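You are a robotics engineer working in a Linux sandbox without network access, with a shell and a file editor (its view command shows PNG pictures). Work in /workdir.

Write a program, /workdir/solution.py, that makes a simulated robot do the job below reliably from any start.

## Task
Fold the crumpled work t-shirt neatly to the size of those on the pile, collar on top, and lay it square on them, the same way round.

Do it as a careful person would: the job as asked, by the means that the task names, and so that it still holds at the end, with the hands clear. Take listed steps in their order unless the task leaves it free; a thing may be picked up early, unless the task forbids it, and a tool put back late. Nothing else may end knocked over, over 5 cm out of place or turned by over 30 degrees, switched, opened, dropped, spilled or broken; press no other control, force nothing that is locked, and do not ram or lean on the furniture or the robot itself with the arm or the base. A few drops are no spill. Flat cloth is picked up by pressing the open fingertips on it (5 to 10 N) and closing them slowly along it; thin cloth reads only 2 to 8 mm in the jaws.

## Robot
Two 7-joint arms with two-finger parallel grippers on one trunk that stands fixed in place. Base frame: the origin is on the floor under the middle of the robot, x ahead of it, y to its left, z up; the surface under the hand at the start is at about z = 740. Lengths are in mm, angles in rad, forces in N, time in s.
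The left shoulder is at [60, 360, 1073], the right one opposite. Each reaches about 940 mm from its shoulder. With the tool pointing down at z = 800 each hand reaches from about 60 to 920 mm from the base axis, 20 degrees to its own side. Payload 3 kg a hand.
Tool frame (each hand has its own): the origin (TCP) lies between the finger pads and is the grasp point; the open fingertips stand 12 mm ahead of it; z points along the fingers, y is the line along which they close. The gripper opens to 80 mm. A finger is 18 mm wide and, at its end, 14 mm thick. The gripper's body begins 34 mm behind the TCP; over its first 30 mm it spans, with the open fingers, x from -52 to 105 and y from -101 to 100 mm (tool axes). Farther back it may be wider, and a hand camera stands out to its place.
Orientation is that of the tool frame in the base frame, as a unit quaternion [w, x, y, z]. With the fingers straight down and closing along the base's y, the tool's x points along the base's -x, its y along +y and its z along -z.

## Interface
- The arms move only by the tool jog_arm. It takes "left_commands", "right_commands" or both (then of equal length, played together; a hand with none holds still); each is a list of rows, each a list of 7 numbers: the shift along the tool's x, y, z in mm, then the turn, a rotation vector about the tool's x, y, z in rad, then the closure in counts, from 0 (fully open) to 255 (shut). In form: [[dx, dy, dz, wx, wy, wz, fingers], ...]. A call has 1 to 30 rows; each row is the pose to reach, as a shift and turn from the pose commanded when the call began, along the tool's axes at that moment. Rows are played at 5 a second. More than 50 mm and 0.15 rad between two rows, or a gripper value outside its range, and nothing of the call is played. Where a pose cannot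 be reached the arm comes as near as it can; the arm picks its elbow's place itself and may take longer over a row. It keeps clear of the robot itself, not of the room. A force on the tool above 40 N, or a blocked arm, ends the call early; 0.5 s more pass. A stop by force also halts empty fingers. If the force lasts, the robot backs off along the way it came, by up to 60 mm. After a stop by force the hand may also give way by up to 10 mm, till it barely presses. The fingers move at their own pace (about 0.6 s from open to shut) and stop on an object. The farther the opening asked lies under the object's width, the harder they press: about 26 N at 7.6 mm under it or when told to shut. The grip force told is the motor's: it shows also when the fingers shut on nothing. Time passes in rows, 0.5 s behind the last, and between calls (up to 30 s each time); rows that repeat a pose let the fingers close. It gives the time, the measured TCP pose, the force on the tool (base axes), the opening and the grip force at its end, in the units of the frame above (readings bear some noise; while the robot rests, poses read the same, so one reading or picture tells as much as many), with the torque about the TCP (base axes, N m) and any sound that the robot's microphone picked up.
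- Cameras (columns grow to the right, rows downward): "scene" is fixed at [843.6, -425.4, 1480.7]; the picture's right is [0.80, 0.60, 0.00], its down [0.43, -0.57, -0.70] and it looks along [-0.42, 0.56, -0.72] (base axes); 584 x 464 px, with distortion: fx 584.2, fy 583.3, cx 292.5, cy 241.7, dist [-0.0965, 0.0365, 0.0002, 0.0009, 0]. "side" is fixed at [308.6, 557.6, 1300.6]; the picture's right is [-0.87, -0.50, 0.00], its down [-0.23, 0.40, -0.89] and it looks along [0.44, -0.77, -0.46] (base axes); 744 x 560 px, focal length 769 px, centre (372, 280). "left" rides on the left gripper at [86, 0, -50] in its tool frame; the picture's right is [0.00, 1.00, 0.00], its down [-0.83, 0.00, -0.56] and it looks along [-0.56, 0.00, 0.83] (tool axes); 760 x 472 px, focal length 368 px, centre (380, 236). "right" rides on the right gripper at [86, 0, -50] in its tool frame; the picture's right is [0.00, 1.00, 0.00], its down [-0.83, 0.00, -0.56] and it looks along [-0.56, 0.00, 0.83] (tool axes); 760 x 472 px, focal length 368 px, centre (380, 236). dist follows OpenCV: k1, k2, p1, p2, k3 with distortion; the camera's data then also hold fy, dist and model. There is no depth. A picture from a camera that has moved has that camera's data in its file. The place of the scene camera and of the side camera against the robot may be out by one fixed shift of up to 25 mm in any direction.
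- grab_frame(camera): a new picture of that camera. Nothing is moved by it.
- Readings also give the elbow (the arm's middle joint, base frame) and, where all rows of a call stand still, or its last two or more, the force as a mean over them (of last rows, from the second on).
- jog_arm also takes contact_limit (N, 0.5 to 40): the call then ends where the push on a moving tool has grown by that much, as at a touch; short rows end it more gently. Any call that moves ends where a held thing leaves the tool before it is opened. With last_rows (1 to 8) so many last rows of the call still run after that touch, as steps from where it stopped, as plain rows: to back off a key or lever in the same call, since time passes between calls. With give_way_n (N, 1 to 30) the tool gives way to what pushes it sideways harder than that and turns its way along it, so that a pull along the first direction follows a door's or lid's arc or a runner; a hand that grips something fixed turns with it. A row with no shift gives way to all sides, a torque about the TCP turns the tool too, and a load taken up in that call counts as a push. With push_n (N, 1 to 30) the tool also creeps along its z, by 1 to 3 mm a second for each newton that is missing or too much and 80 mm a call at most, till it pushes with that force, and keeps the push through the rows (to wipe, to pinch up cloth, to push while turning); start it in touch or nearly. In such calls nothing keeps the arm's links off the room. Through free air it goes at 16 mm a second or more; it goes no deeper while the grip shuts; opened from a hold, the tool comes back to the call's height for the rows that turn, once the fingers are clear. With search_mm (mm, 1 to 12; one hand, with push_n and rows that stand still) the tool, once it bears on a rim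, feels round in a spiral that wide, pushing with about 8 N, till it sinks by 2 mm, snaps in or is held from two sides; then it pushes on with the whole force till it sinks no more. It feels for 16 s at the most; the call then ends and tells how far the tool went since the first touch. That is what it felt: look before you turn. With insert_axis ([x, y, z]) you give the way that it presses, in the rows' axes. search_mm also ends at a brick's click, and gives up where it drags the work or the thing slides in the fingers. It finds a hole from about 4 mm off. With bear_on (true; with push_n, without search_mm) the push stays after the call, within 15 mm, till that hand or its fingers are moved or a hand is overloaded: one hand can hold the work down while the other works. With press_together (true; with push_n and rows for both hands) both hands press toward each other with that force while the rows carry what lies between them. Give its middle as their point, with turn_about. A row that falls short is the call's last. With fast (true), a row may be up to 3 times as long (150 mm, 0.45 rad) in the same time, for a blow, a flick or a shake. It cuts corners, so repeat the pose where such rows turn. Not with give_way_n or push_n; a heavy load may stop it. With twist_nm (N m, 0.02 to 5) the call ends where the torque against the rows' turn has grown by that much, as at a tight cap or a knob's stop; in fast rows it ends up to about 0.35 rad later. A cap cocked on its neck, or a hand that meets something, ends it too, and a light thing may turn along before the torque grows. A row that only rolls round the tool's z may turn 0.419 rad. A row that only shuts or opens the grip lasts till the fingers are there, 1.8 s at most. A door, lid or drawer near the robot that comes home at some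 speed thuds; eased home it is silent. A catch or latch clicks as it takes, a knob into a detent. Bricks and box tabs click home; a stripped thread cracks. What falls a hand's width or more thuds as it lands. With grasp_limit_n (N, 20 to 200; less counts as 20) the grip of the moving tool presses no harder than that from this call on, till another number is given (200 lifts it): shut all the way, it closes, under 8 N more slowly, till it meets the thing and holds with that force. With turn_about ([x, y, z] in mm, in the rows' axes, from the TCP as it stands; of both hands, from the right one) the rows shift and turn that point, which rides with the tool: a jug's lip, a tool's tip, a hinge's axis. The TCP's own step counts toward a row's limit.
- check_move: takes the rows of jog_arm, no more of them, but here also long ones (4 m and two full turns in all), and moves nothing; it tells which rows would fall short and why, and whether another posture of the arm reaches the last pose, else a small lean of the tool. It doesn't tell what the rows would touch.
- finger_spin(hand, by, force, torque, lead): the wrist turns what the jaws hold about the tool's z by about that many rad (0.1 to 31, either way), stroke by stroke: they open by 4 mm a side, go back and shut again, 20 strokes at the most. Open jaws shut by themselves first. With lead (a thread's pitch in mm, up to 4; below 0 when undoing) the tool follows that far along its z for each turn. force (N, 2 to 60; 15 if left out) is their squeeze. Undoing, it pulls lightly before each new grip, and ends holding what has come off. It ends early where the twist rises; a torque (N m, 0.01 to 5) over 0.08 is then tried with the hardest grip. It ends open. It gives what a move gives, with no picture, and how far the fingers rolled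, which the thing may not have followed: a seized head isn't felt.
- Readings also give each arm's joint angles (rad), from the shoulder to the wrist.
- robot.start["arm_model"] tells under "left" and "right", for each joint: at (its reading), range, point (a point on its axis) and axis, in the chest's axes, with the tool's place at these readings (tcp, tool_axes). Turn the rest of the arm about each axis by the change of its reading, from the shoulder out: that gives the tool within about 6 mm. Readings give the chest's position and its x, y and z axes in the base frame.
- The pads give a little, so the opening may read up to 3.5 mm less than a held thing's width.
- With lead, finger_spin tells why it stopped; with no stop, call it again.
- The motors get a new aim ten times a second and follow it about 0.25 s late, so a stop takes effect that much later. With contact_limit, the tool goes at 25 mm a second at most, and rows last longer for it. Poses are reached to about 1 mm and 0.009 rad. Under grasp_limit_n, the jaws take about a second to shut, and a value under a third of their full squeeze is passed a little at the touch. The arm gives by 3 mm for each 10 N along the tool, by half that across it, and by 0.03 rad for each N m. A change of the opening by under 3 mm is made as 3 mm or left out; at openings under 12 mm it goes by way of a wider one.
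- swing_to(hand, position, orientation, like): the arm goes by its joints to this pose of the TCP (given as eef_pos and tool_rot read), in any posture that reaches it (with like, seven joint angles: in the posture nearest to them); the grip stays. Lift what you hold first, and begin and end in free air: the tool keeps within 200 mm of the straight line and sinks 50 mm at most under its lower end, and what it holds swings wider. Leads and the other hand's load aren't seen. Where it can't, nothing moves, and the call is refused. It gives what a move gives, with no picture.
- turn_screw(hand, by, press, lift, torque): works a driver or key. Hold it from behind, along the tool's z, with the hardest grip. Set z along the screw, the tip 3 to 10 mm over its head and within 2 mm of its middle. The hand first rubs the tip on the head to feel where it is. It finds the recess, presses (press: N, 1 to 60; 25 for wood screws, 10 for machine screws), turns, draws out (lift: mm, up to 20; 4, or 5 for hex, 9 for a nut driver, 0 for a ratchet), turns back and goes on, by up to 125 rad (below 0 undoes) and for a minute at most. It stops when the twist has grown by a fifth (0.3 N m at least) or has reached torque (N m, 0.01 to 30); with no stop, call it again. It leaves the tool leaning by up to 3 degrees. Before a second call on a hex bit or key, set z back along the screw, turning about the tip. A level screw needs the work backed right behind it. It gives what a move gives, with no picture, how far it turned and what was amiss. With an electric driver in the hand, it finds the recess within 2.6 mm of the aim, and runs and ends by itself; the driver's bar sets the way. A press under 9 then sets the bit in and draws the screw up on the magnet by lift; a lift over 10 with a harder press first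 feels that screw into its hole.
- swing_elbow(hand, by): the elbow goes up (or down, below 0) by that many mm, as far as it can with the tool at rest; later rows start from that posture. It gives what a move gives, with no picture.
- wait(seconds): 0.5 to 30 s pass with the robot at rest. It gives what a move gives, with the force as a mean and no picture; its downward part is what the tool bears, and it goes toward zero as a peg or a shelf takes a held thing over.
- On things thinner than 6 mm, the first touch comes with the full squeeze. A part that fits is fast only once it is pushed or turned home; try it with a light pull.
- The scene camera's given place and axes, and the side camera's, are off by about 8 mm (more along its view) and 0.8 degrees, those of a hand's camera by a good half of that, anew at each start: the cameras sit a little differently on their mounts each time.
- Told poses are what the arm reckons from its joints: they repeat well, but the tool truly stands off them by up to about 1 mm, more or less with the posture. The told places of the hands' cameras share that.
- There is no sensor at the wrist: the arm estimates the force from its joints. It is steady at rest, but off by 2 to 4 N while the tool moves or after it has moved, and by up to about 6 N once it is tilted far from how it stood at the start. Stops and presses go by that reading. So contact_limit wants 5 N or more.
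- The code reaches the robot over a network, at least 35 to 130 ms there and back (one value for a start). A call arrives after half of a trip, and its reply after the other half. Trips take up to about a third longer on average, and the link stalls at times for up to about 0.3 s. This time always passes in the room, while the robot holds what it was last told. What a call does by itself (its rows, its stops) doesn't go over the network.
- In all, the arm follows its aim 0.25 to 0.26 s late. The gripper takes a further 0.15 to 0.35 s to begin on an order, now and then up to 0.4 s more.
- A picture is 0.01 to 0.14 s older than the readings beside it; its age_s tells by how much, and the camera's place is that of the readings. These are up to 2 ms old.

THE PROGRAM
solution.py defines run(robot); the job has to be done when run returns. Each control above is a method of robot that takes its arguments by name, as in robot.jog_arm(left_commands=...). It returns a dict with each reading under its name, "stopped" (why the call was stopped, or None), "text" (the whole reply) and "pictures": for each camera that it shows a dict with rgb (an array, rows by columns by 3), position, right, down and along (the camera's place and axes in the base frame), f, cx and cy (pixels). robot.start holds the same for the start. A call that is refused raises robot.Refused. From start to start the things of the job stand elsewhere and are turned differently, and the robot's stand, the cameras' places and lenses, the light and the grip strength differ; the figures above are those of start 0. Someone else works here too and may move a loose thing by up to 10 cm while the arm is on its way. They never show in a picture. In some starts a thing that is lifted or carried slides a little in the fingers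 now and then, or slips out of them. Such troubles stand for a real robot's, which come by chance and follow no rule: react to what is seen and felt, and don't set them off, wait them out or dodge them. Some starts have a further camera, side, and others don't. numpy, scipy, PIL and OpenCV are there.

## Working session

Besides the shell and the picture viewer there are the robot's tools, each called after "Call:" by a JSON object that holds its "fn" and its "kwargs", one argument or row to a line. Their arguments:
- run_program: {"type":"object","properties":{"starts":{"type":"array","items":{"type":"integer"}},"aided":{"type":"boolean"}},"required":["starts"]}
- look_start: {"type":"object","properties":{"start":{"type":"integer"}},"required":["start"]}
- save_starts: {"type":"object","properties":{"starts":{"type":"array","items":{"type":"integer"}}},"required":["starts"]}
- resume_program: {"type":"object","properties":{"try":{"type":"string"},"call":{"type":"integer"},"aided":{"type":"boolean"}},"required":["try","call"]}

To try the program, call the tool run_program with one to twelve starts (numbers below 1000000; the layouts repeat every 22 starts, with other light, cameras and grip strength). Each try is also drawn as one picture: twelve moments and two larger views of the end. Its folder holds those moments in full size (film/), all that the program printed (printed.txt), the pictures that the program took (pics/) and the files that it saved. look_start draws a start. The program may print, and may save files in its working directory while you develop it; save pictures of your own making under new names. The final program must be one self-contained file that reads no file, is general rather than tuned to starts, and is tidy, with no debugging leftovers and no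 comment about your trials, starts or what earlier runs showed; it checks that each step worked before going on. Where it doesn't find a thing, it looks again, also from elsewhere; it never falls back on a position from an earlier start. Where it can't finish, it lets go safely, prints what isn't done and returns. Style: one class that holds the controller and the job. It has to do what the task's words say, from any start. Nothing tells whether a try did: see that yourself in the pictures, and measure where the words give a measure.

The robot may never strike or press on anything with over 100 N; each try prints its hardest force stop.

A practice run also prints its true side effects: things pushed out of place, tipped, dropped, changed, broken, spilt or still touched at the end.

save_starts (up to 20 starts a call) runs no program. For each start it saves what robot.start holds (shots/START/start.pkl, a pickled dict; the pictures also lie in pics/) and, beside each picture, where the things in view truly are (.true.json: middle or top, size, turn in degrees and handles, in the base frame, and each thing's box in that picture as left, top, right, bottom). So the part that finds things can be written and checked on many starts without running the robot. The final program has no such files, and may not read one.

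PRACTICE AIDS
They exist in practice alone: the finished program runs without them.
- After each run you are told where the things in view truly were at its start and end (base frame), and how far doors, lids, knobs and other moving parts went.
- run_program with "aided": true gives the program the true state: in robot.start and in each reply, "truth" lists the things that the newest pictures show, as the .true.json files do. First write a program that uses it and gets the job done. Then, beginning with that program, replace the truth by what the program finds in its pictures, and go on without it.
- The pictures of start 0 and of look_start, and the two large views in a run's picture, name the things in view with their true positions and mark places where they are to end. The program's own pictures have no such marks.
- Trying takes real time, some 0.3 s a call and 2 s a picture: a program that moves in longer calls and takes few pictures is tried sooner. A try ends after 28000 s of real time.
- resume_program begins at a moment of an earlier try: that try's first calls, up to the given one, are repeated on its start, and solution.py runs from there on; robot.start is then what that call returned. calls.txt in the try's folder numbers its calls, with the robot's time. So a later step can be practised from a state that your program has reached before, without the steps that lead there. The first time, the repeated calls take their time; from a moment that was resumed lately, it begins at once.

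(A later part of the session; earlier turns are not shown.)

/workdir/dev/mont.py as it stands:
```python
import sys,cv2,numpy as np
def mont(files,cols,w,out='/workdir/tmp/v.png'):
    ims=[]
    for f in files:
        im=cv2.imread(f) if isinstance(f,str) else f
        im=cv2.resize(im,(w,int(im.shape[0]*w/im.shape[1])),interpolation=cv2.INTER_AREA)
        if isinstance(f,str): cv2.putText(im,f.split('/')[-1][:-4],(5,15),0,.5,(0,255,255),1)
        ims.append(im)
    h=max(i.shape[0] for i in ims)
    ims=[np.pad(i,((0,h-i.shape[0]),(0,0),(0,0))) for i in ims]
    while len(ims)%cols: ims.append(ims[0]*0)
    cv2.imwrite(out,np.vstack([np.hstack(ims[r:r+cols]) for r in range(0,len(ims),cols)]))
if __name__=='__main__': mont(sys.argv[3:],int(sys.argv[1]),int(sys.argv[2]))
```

Call:
{"fn": "run_program", "kwargs": {
  "starts": [66,72,80,67,71,74,76,78,79,82,83,87],
  "aided": true
}}

```text
start 66: the program ran to its end; ended at 424 s after 181 calls; force stops 0; side effects: none; picture: runs/073_start66/film.png
truly, at the start (base frame, mm): blue work t-shirt middle [704.0, 23.0, 752.0], its own corners (two of the hem, then the upper outer ends) [[614.0, -223.0, 741.0], [780.0, -123.0, 742.0], [794.0, 165.0, 744.0], [648.0, -180.0, 741.0]], the middle of its top edge [828.0, 139.0, 742.0], 33% lying open; folded work t-shirt middle [790.0, -491.0, 769.0], turned -93.0 degrees; folded work t-shirt middle [795.0, -503.0, 749.0], turned -95.0 degrees
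truly, at the end (base frame, mm): blue work t-shirt middle [777.0, -486.0, 796.0], its own corners (two of the hem, then the upper outer ends) [[920.0, -423.0, 781.0], [862.0, -549.0, 792.0], [865.0, -528.0, 799.0], [886.0, -413.0, 800.0]], the middle of its top edge [972.0, -492.0, 781.0], 28% lying open
ok 424 2617

start 72: the program ran to its end; ended at 602 s after 271 calls; force stops 0; side effects: work tee is still touched; picture: runs/073_start72/film.png
truly, at the start (base frame, mm): blue work t-shirt middle [764.0, 100.0, 752.0], its own corners (two of the hem, then the upper outer ends) [[731.0, -160.0, 741.0], [871.0, -25.0, 742.0], [820.0, 258.0, 744.0], [756.0, -111.0, 741.0]], the middle of its top edge [858.0, 241.0, 742.0], 33% lying open
truly, at the end (base frame, mm): blue work t-shirt middle [692.0, -23.0, 1141.0], its own corners (two of the hem, then the upper outer ends) [[664.0, -55.0, 1386.0], [662.0, -72.0, 1388.0], [642.0, -92.0, 917.0], [700.0, 61.0, 937.0]], the middle of its top edge [732.0, 2.0, 855.0], 7% lying open
EXC 602 TimeoutError('dev limit')

start 80: the program ran to its end; ended at 464 s after 196 calls; force stops 0; side effects: none; picture: runs/073_start80/film.png
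truly, at the start (base frame, mm): blue work t-shirt middle [688.0, -14.0, 752.0], its own corners (two of the hem, then the upper outer ends) [[669.0, -276.0, 741.0], [802.0, -133.0, 742.0], [735.0, 147.0, 744.0], [691.0, -225.0, 741.0]], the middle of its top edge [775.0, 132.0, 742.0], 33% lying open
truly, at the end (base frame, mm): blue work t-shirt middle [829.0, -529.0, 796.0], its own corners (two of the hem, then the upper outer ends) [[956.0, -520.0, 782.0], [931.0, -590.0, 788.0], [916.0, -570.0, 800.0], [941.0, -459.0, 787.0]], the middle of its top edge [1018.0, -530.0, 781.0], 28% lying open
ok 464 2826

start 67: the program ran to its end; ended at 388 s after 165 calls; force stops 1, the hardest at 40 N; side effects: none; picture: runs/073_start67/film.png
truly, at the start (base frame, mm): blue work t-shirt middle [597.0, -1.0, 752.0], its own corners (two of the hem, then the upper outer ends) [[538.0, -256.0, 741.0], [691.0, -136.0, 742.0], [669.0, 151.0, 744.0], [567.0, -210.0, 741.0]], the middle of its top edge [706.0, 130.0, 742.0], 33% lying open
truly, at the end (base frame, mm): blue work t-shirt middle [724.0, -537.0, 794.0], its own corners (two of the hem, then the upper outer ends) [[835.0, -463.0, 783.0], [842.0, -534.0, 781.0], [845.0, -550.0, 787.0], [795.0, -443.0, 789.0]], the middle of its top edge [910.0, -483.0, 781.0], 29% lying open
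ok 388 2624

start 71: the program ran to its end; ended at 381 s after 169 calls; force stops 3, the hardest at 40 N; side effects: none; picture: runs/073_start71/film.png
truly, at the start (base frame, mm): blue work t-shirt middle [617.0, -26.0, 752.0], its own corners (two of the hem, then the upper outer ends) [[619.0, -288.0, 741.0], [740.0, -135.0, 742.0], [652.0, 139.0, 744.0], [637.0, -235.0, 741.0]], the middle of its top edge [693.0, 127.0, 742.0], 33% lying open
truly, at the end (base frame, mm): blue work t-shirt middle [659.0, -549.0, 795.0], its own corners (two of the hem, then the upper outer ends) [[787.0, -491.0, 785.0], [760.0, -585.0, 782.0], [774.0, -636.0, 783.0], [760.0, -466.0, 801.0]], the middle of its top edge [849.0, -530.0, 781.0], 28% lying open
ok 381 2451

start 74: the program ran to its end; ended at 413 s after 181 calls; force stops 0; side effects: none; picture: runs/073_start74/film.png
truly, at the start (base frame, mm): blue work t-shirt middle [716.0, 44.0, 752.0], its own corners (two of the hem, then the upper outer ends) [[661.0, -212.0, 741.0], [812.0, -90.0, 742.0], [786.0, 197.0, 744.0], [689.0, -165.0, 741.0]], the middle of its top edge [823.0, 176.0, 742.0], 33% lying open
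truly, at the end (base frame, mm): blue work t-shirt middle [732.0, -441.0, 794.0], its own corners (two of the hem, then the upper outer ends) [[871.0, -373.0, 784.0], [842.0, -541.0, 786.0], [831.0, -500.0, 789.0], [826.0, -411.0, 793.0]], the middle of its top edge [921.0, -449.0, 781.0], 30% lying open
ok 413 2603

start 76: the program ran to its end; ended at 600 s after 258 calls; force stops 0; side effects: work tee is still touched; picture: runs/073_start76/film.png
truly, at the start (base frame, mm): blue work t-shirt middle [702.0, -96.0, 752.0], its own corners (two of the hem, then the upper outer ends) [[687.0, -358.0, 741.0], [818.0, -214.0, 742.0], [748.0, 66.0, 744.0], [708.0, -307.0, 741.0]], the middle of its top edge [788.0, 51.0, 742.0], 33% lying open
truly, at the end (base frame, mm): blue work t-shirt middle [657.0, 180.0, 747.0], its own corners (two of the hem, then the upper outer ends) [[849.0, -166.0, 742.0], [583.0, -134.0, 759.0], [586.0, 338.0, 750.0], [912.0, 327.0, 741.0]], the middle of its top edge [626.0, 440.0, 745.0], 74% lying open; spacer sleeve middle [711.0, 584.0, 765.0], turned -90.0 degrees; spacer sleeve middle [771.0, 584.0, 765.0], turned -90.0 degrees; lens tray middle [785.0, 660.0, 746.0], turned -90.0 degrees
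EXC 600 TimeoutError('dev limit')

start 78: the program ran to its end; ended at 419 s after 181 calls; force stops 0; side effects: none; picture: runs/073_start78/film.png
truly, at the start (base frame, mm): blue work t-shirt middle [678.0, -36.0, 752.0], its own corners (two of the hem, then the upper outer ends) [[670.0, -298.0, 741.0], [797.0, -150.0, 742.0], [720.0, 127.0, 744.0], [690.0, -246.0, 741.0]], the middle of its top edge [760.0, 114.0, 742.0], 33% lying open; folded work t-shirt middle [727.0, -533.0, 769.0], turned -89.0 degrees; folded work t-shirt middle [734.0, -541.0, 749.0], turned -92.0 degrees
truly, at the end (base frame, mm): blue work t-shirt middle [705.0, -529.0, 794.0], its own corners (two of the hem, then the upper outer ends) [[824.0, -472.0, 782.0], [779.0, -602.0, 796.0], [788.0, -555.0, 788.0], [812.0, -457.0, 787.0]], the middle of its top edge [900.0, -518.0, 779.0], 29% lying open
ok 419 2669

start 79: the program ran to its end; ended at 373 s after 163 calls; force stops 0; side effects: none; picture: runs/073_start79/film.png
truly, at the start (base frame, mm): blue work t-shirt middle [687.0, 78.0, 752.0], its own corners (two of the hem, then the upper outer ends) [[616.0, -174.0, 741.0], [775.0, -62.0, 742.0], [767.0, 226.0, 744.0], [647.0, -129.0, 741.0]], the middle of its top edge [803.0, 203.0, 742.0], 33% lying open; folded work t-shirt middle [653.0, -449.0, 769.0], turned -86.0 degrees; folded work t-shirt middle [658.0, -452.0, 749.0], turned -88.0 degrees
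truly, at the end (base frame, mm): blue work t-shirt middle [629.0, -446.0, 795.0], its own corners (two of the hem, then the upper outer ends) [[730.0, -367.0, 781.0], [736.0, -505.0, 787.0], [737.0, -496.0, 803.0], [722.0, -372.0, 795.0]], the middle of its top edge [815.0, -414.0, 781.0], 28% lying open
ok 373 2630

start 82: the program ran to its end; ended at 449 s after 179 calls; force stops 0; side effects: none; picture: runs/073_start82/film.png
truly, at the start (base frame, mm): blue work t-shirt middle [643.0, 59.0, 752.0], its own corners (two of the hem, then the upper outer ends) [[653.0, -203.0, 741.0], [769.0, -47.0, 742.0], [673.0, 225.0, 744.0], [669.0, -150.0, 741.0]], the middle of its top edge [714.0, 214.0, 742.0], 33% lying open; folded work t-shirt middle [724.0, -458.0, 769.0], turned -94.0 degrees
truly, at the end (base frame, mm): blue work t-shirt middle [705.0, -451.0, 794.0], its own corners (two of the hem, then the upper outer ends) [[828.0, -432.0, 783.0], [808.0, -505.0, 784.0], [812.0, -525.0, 801.0], [822.0, -404.0, 786.0]], the middle of its top edge [896.0, -451.0, 781.0], 28% lying open
ok 449 2721

start 83: the program ran to its end; ended at 407 s after 168 calls; force stops 0; side effects: none; picture: runs/073_start83/film.png
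truly, at the start (base frame, mm): blue work t-shirt middle [513.0, -11.0, 752.0], its own corners (two of the hem, then the upper outer ends) [[466.0, -268.0, 741.0], [613.0, -141.0, 742.0], [578.0, 145.0, 744.0], [493.0, -220.0, 741.0]], the middle of its top edge [615.0, 125.0, 742.0], 33% lying open; folded work t-shirt middle [693.0, -485.0, 769.0], turned -86.0 degrees; folded work t-shirt middle [698.0, -489.0, 749.0], turned -89.0 degrees
truly, at the end (base frame, mm): blue work t-shirt middle [676.0, -475.0, 795.0], its own corners (two of the hem, then the upper outer ends) [[782.0, -440.0, 782.0], [800.0, -525.0, 794.0], [770.0, -506.0, 807.0], [775.0, -405.0, 788.0]], the middle of its top edge [861.0, -471.0, 781.0], 27% lying open
ok 407 2626

start 87: the program ran to its end; ended at 428 s after 181 calls; force stops 0; side effects: none; picture: runs/073_start87/film.png
truly, at the start (base frame, mm): blue work t-shirt middle [669.0, 83.0, 752.0], its own corners (two of the hem, then the upper outer ends) [[588.0, -166.0, 741.0], [751.0, -59.0, 742.0], [754.0, 228.0, 744.0], [621.0, -122.0, 741.0]], the middle of its top edge [788.0, 204.0, 742.0], 33% lying open; folded work t-shirt middle [785.0, -447.0, 769.0], turned -91.0 degrees; folded work t-shirt middle [790.0, -457.0, 749.0], turned -94.0 degrees
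truly, at the end (base frame, mm): blue work t-shirt middle [766.0, -441.0, 795.0], its own corners (two of the hem, then the upper outer ends) [[893.0, -356.0, 784.0], [858.0, -498.0, 786.0], [861.0, -491.0, 793.0], [866.0, -375.0, 800.0]], the middle of its top edge [960.0, -428.0, 781.0], 29% lying open
ok 428 2724
```

```bash
cd /workdir; for d in runs/073*; do echo == $d; grep -E '^[0-9]+ (TROUBLE|flat|strip|package|held|stack|returned|missed|jam|shoulder|marks|white|edge target)|force' $d/log.txt | cut -c1-200; done; python3 dev/fin.py 073
```

```text
== runs/073_start66
121 edge target 630 [[858 323] [-0.9 -0.44] [-64 -49 -34 -19.07 -4.07]]
121 shoulder [41 49]
170 marks [599 543] [804 493] [822 -131] area 226076
170 white 2984
208 marks [661 541] [862 484] [880 -137] area 258604
208 white 0
208 flat [-143 -143 -145 -147 -147] [265 305 231 221 217] [219 -678]
208 edge target 95 [[932 418] [-0.66 -0.75] [-211 -196 -183]]
245 strip -145 540 [[520 782] [518 782] [518 780] [516 776] [514 772] [514 756]]
287 package [[646 352] 90 368 268] fill 0.94
338 package [[646 352] 90 368 268] fill 0.94
353 held {left:[-150 -82] right:[-164 82]} 157 [8.4 8.4]
381 stack [[-24 10.63] -4.18] over [-0.58 3.03 -1.12 -4.26] pokes [3.76 10.66 6.21 2.24]
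418 returned [[794 -486] -4.11] [[790 -491] -2.74]
== runs/073_start67
127 edge target 630 [[875 237] [-0.94 -0.34] [-70 -55 -40 -25 -10.08]]
127 shoulder [34 43]
176 marks [557 503] [762 453] [792 -168] area 256220
176 white 3968
210 marks [569 497] [772 444] [808 -197] area 272200
210 white 0
210 flat [-139 -139 -137 -135 -133] [275 343 247 247 243] [239 -695]
210 edge target 110 [[858 372] [-0.52 -0.85] [-202 -187 -174]]
248 strip -202 493 [[428 696] [430 692] [430 690] [434 686] [434 684] [436 680]]
289 package [[557 310] 90 360 278] fill 0.9
319 package [[557 310] 90 360 278] fill 0.9
334 held {left:[-156 -81] right:[-160 69]} 158 [7.5 4.6]
362 stack [[-13.46 1.89] -4.4] over [-0.16 9.67 16.93 2.15] pokes [1.07 15.33 21 10.12]
376   . shove l:[400 540 1150] F[-1, 0, 0] w34.1 r:[705 -385 760] F[0, 2, -1] w77.0 stopped in row 10 (right hand): the force on the tool passed its limit at 40 N (the readings are from after the stop
376 jam
381 returned [[738 -534] 11.26] [[734 -542] 11.48]
== runs/073_start71
121 edge target 630 [[877 235] [-0.94 -0.35] [-70 -55 -40 -25 -9.67]]
121 shoulder [32 43]
163 marks [537 502] [742 456] [782 -170] area 254168
163 white 3424
202 marks [571 506] [776 454] [836 -179] area 274740
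202 white 0
202 flat [-137 -137 -135 -129 -125] [285 337 257 257 261] [265 -685]
202 edge target 110 [[862 384] [-0.54 -0.84] [-203 -188 -175]]
240 strip -194 502 [[440 696] [434 696] [434 696] [436 696] [442 700] [446 694]]
277 package [[564 315] 90 364 267] fill 0.93
306 package [[564 314] 90 364 267] fill 0.93
321 held {left:[-161 -81] right:[-164 79]} 162 [6.9 7.1]
347 stack [[-19.53 -2.65] -0.26] over [1.66 4.95 9.63 1.84] pokes [1.94 15.31 17.58 8.08]
358   . shove l:[400 540 1150] F[0, 0, 1] w34.4 r:[668 -207 769] F[2, 1, 1] w76.6 stopped in row 26 (right hand): the force on the tool passed its limit at 40 N (the readings are from after the stop);
358 jam
359   . shove l:[400 540 1150] F[-1, -2, 2] w34.4 r:[668 -219 769] F[0, 0, 3] w76.6 stopped in row 4 (right hand): the force on the tool passed its limit at 40 N (the readings are from after the stop)
359 jam
360   . shove l:[400 539 1151] F[-1, -1, 2] w34.4 r:[669 -228 769] F[0, 0, 4] w76.4 stopped in row 4 (right hand): the force on the tool passed its limit at 40 N (the readings are from after the stop)
360 jam
375 returned [[673 -549] -0.79] [[672 -543] 2.06]
== runs/073_start72
125 edge target 630 [[833 400] [-0.85 -0.53] [-58 -43 -28 -13.29 1.71]]
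125 shoulder [43 55]
175 marks None [810 527] [812 -112] area 210412
175 white 1012
185 missed [right]
216 marks [677 578] [880 527] [918 -117] area 267644
216 white 0
216 flat [-161 -149 -129 -121 -123] [281 303 255 251 247] [241 -695]
259 marks None [778 538] [870 -68] area 210468
259 white 780
299 marks [663 568] [864 515] [900 -112] area 244660
299 white 0
299 flat [-147 -141 -101 -107 -113] [245 269 243 249 249] [237 -680]
341 marks None [784 520] [866 -65] area 201340
341 white 980
382 marks [665 560] [866 500] [934 -61] area 234856
382 white 0
382 flat [-123 -121 -119 -117 -115] [247 269 227 247 261] [269 -621]
382 TROUBLE the shirt does not come to lie smooth and face down
491 edge target 630 [[700 466] [-0.92 -0.4] [-66 -51 -36 -21 -6.27]]
491 shoulder [63 69]
491 TROUBLE the shoulder does not show on the spread shirt
520 missed [left]
558 edge target 630 [[713 460] [-0.74 -0.67] [-48 -33 -17.56 -2.56 12.44]]
558 shoulder [62 68]
558 TROUBLE the shoulder does not show on the spread shirt
578 missed [left]
== runs/073_start74
124 edge target 630 [[869 244] [-0.97 -0.24] [-76 -61 -46 -31 -15.97]]
124 shoulder [37 44]
166 marks [589 502] [794 452] [828 -170] area 254156
166 white 4368
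205 marks [617 493] [818 442] [850 -198] area 277980
205 white 0
205 flat [-155 -153 -151 -151 -147] [283 325 245 245 243] [233 -691]
205 edge target 110 [[906 373] [-0.56 -0.83] [-204 -189 -176]]
239 strip -201 493 [[460 732] [462 728] [464 730] [466 734] [466 736] [470 734]]
277 package [[595 303] 93 360 287] fill 0.91
329 package [[594 305] 93 360 287] fill 0.91
348 held {left:[-157 -78] right:[-152 94]} 155 [8.2 6.1]
372 stack [[-11.83 1.87] -7.38] over [6.81 5.18 21 5.59] pokes [6.34 21 7.44 10.18]
407 returned [[752 -441] -12.58] [[758 -447] -9.67]
== runs/073_start76
132 edge target 630 [[867 244] [-0.96 -0.29] [-73 -58 -43 -28 -13.26]]
132 shoulder [38 44]
179 marks [587 476] [794 432] [844 -146] area 240468
179 white 2884
219 marks [645 468] [840 390] [822 -177] area 238048
219 white 0
219 flat [-171 -171 -175 -167 -147] [225 297 199 187 177] [177 -645]
260 marks None [778 426] [806 -178] area 244996
260 white 5408
299 marks [567 499] [774 458] [864 -134] area 254716
299 white 0
299 flat [-109 -103 -101 -99 -95] [305 335 267 279 299] [297 -632]
339 marks [595 479] [798 420] [852 -172] area 246200
339 white 3472
379 marks [615 452] [814 384] [816 -215] area 237500
379 white 0
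379 flat [-135 -143 -145 -151 -153] [227 265 215 217 211] [201 -667]
379 TROUBLE the shirt does not come to lie smooth and face down
431 TROUBLE a move was stopped: stopped in row 3 (right hand): the held thing left the tool; the commanded pose is now the measured one
516 edge target 630 [[818 286] [-0.9 -0.43] [-65 -50 -35 -19.68 -4.68]]
516 shoulder [41 50]
561 marks [544 487] [750 451] [840 -146] area 231340
561 white 1492
== runs/073_start78
120 edge target 630 [[868 240] [-0.92 -0.39] [-67 -52 -37 -22 -6.98]]
120 shoulder [34 44]
166 marks [585 496] [790 446] [824 -180] area 256500
166 white 3464
205 marks [589 507] [792 459] [848 -180] area 273848
205 white 0
205 flat [-133 -131 -129 -129 -123] [283 331 259 263 265] [259 -687]
205 edge target 110 [[878 388] [-0.51 -0.86] [-200 -185 -172]]
242 strip -188 506 [[456 712] [458 716] [460 718] [460 720] [460 718] [468 712]]
287 package [[583 319] 92 365 270] fill 0.92
336 package [[583 319] 92 365 270] fill 0.92
350 held {left:[-161 -81] right:[-163 79]} 162 [8.6 7.8]
378 stack [[-31 9.92] -4.47] over [4.39 11.75 4.74 10.81] pokes [2.14 17.65 7.51 14.01]
413 returned [[717 -528] -1.49] [[730 -533] 0.5]
== runs/073_start79
119 edge target 630 [[805 294] [-0.86 -0.52] [-59 -44 -29 -13.89 1.11]]
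119 shoulder [40 51]
166 marks [555 478] [762 441] [778 -172] area 245652
166 white 3292
205 marks [595 483] [798 431] [840 -195] area 276368
205 white 0
205 flat [-153 -153 -153 -155 -153] [269 329 243 247 251] [245 -678]
205 edge target 110 [[879 356] [-0.58 -0.81] [-206 -191 -178]]
242 strip -196 484 [[444 712] [442 712] [440 710] [442 712] [440 710] [442 702]]
287 package [[573 299] 90 362 278] fill 0.92
314 package [[574 298] 90 361 278] fill 0.92
328 held {left:[-157 -85] right:[-154 83]} 155 [8.2 6.9]
352 stack [[-15.55 16.94] -0.3] over [3.37 -4.15 10.86 -2.9] pokes [3.17 16.96 9.61 6.03]
367 returned [[649 -444] 4.45] [[651 -447] 4.46]
== runs/073_start80
95 TROUBLE a move was stopped: stopped in row 3 (left hand): the held thing left the tool; the commanded pose is now the measured one
159 edge target 630 [[898 283] [-0.94 -0.34] [-70 -55 -40 -25 -9.96]]
159 shoulder [35 44]
208 marks None [780 509] [828 -127] area 228000
208 white 4480
248 marks [639 543] [848 507] [920 -123] area 269460
248 white 0
248 flat [-123 -121 -119 -117 -113] [295 307 275 281 281] [280 -666]
248 edge target 110 [[925 430] [-0.74 -0.67] [-218 -203 -190]]
279 strip -152 546 [[516 772] [516 774] [518 772] [520 770] [522 768] [526 758]]
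318 package [[642 358] 90 363 263] fill 0.93
370 package [[643 357] 91 363 263] fill 0.93
388 held {left:[-154 -75] right:[-161 80]} 158 [7.8 7.8]
419 stack [[-16.93 3.35] 1.29] over [-0.14 7.45 8.92 -4.77] pokes [0.71 15.32 15.29 4.74]
458 returned [[842 -524] -2.52] [[821 -526] -1.27]
== runs/073_start82
122 edge target 630 [[869 240] [-0.96 -0.27] [-74 -59 -44 -29 -14.21]]
122 shoulder [37 44]
176 marks [547 499] [754 458] [798 -177] area 262240
176 white 3464
217 marks [559 506] [766 466] [850 -174] area 284308
217 white 0
217 flat [-131 -127 -125 -123 -123] [319 349 275 281 285] [291 -680]
217 edge target 110 [[856 401] [-0.51 -0.86] [-201 -186 -173]]
260 strip -194 507 [[432 690] [430 686] [434 688] [434 688] [436 684] [436 678]]
305 package [[558 321] 90 366 262] fill 0.92
356 package [[558 320] 90 365 262] fill 0.92
374 held {left:[-161 -77] right:[-164 77]} 162 [7.4 8.1]
403 stack [[-18.02 -11.78] 1.14] over [-2.72 7 -3.31 2.83] pokes [1.86 14.36 5.13 7.41]
442 returned [[715 -454] -6.3] [[723 -458] -4.14]
== runs/073_start83
130 edge target 630 [[872 238] [-0.96 -0.27] [-74 -59 -44 -29 -14.33]]
130 shoulder [37 44]
178 marks [571 505] [776 454] [800 -176] area 268308
178 white 3904
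217 marks [567 512] [772 470] [840 -177] area 286524
217 white 0
217 flat [-139 -137 -135 -133 -129] [303 345 265 271 277] [273 -689]
217 edge target 110 [[860 401] [-0.52 -0.85] [-202 -187 -174]]
231 missed [right]
262 strip -196 510 [[430 694] [428 690] [430 690] [432 686] [436 688] [438 678]]
313 package [[557 327] 88 370 270] fill 0.9
342 package [[557 326] 88 369 270] fill 0.9
357 held {left:[-160 -83] right:[-162 75]} 161 [7.5 8.4]
384 stack [[-13.01 -4.19] 4.04] over [2.36 -6.15 10 0.72] pokes [2.11 11.44 19.06 6.69]
400 returned [[695 -479] 2.92] [[694 -483] 3.76]
== runs/073_start87
129 edge target 630 [[874 238] [-0.99 -0.16] [-81 -66 -51 -36 -21]]
129 shoulder [38 44]
176 marks [589 505] [794 456] [818 -165] area 248640
176 white 3516
214 marks [619 479] [824 430] [846 -192] area 262460
214 white 0
214 flat [-143 -141 -145 -143 -139] [267 317 243 237 235] [227 -671]
214 edge target 110 [[906 353] [-0.53 -0.85] [-202 -187 -174]]
251 strip -199 482 [[472 738] [476 738] [478 742] [474 744] [476 746] [480 742]]
291 package [[605 292] 92 360 276] fill 0.92
340 package [[605 292] 92 360 276] fill 0.92
359 held {left:[-155 -82] right:[-153 88]} 154 [7.6 6.2]
385 stack [[-25 5.77] -4.53] over [-4.19 6.54 0.06 -3.26] pokes [0.84 18.87 1.87 4.47]
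422 returned [[785 -438] -3.75] [[789 -444] -1.34]
```

View /workdir/tmp/v.png

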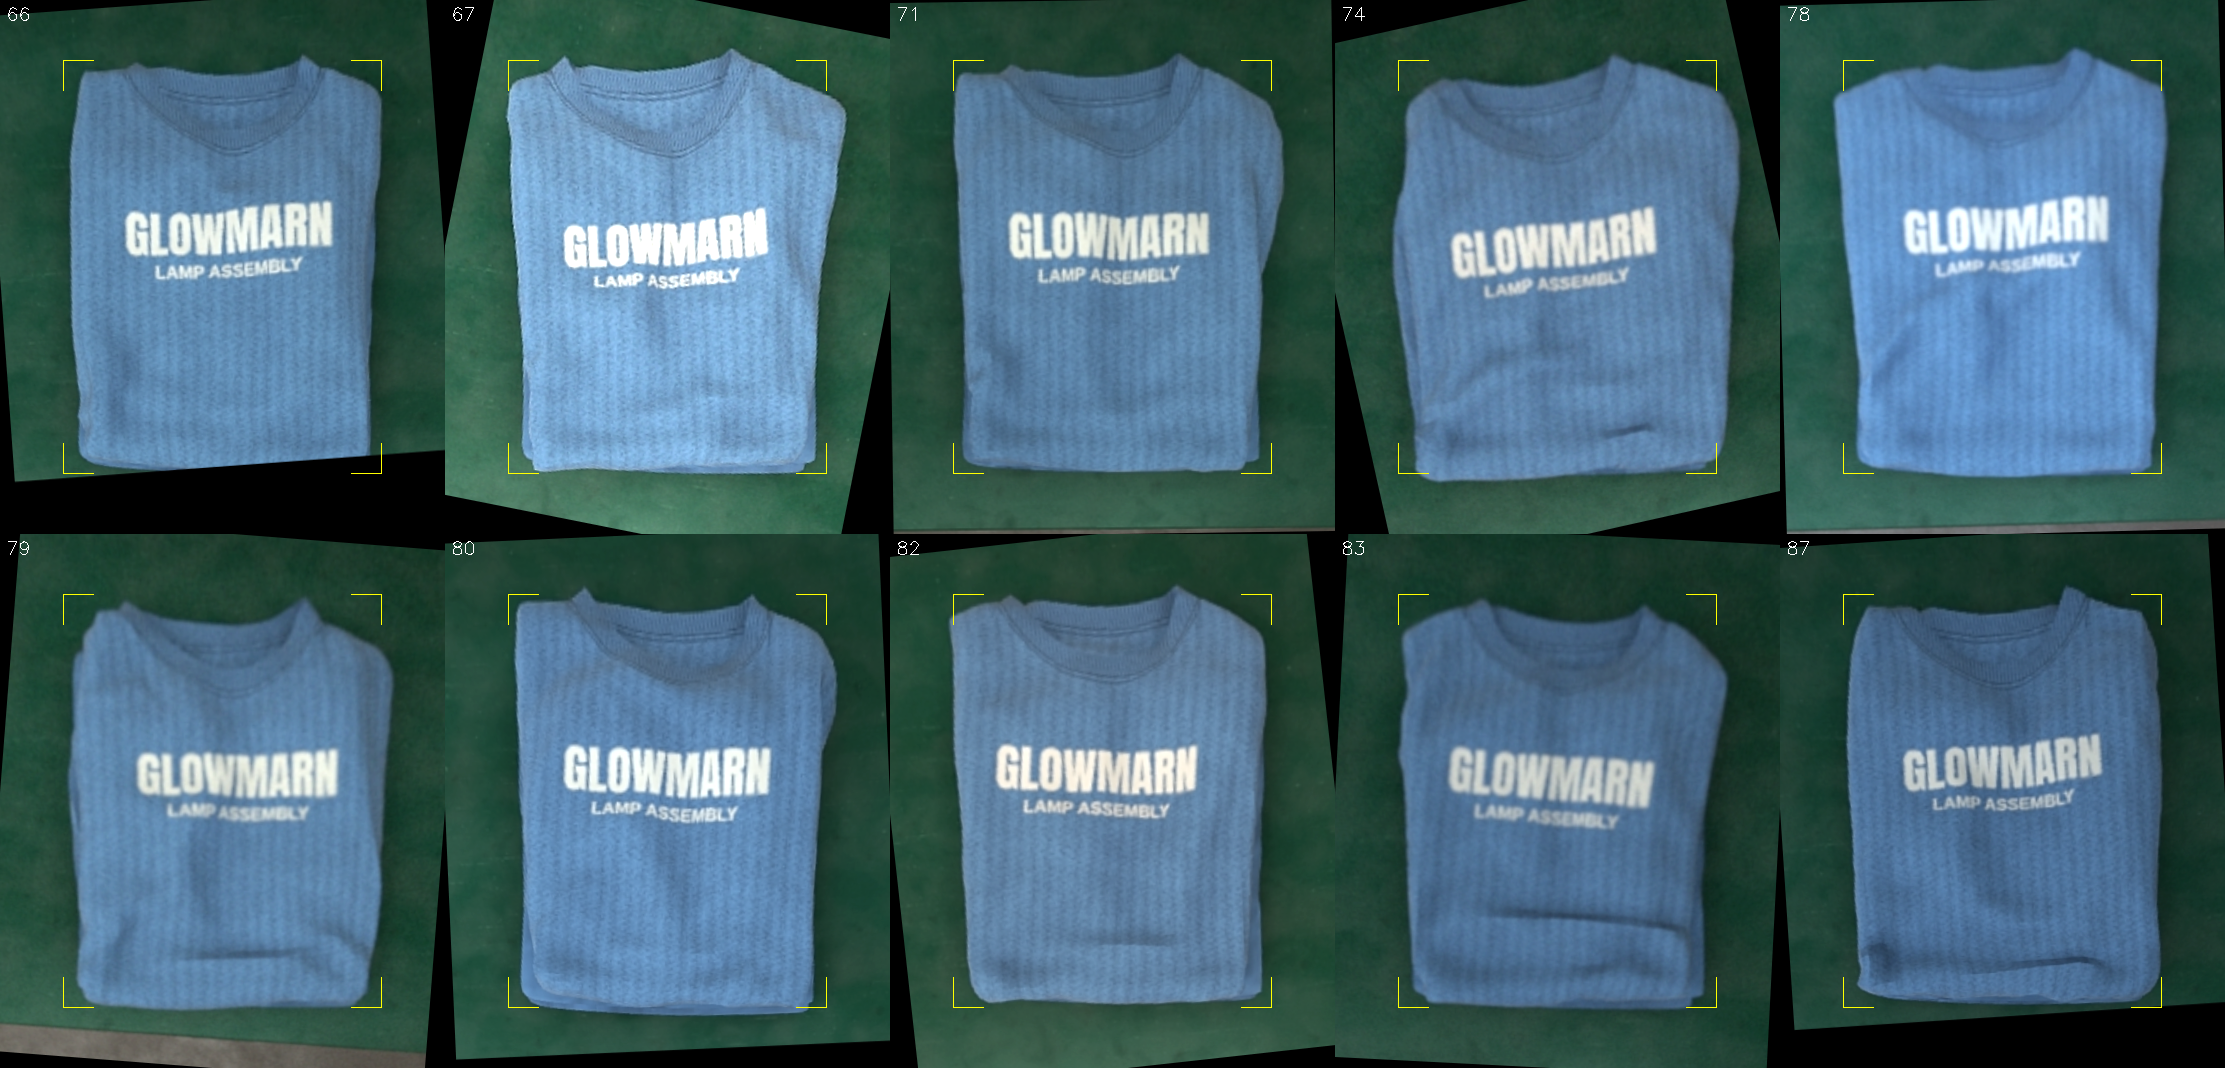

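```bash
cd /workdir; for d in runs/073*; do echo -n "$d "; grep '  T ' $d/log.txt | tail -1 | grep -o 'top [0-9]*'; done; python3 dev/at.py 073 'marks*' 6 2.1 400 1050 -260 650 745 72,76
```

```text
runs/073_start66 top 825
runs/073_start67 top 820
runs/073_start71 top 827
runs/073_start72 top 810
runs/073_start74 top 819
runs/073_start76 top 789
runs/073_start78 top 822
runs/073_start79 top 825
runs/073_start80 top 826
runs/073_start82 top 823
runs/073_start83 top 822
runs/073_start87 top 823
13
```

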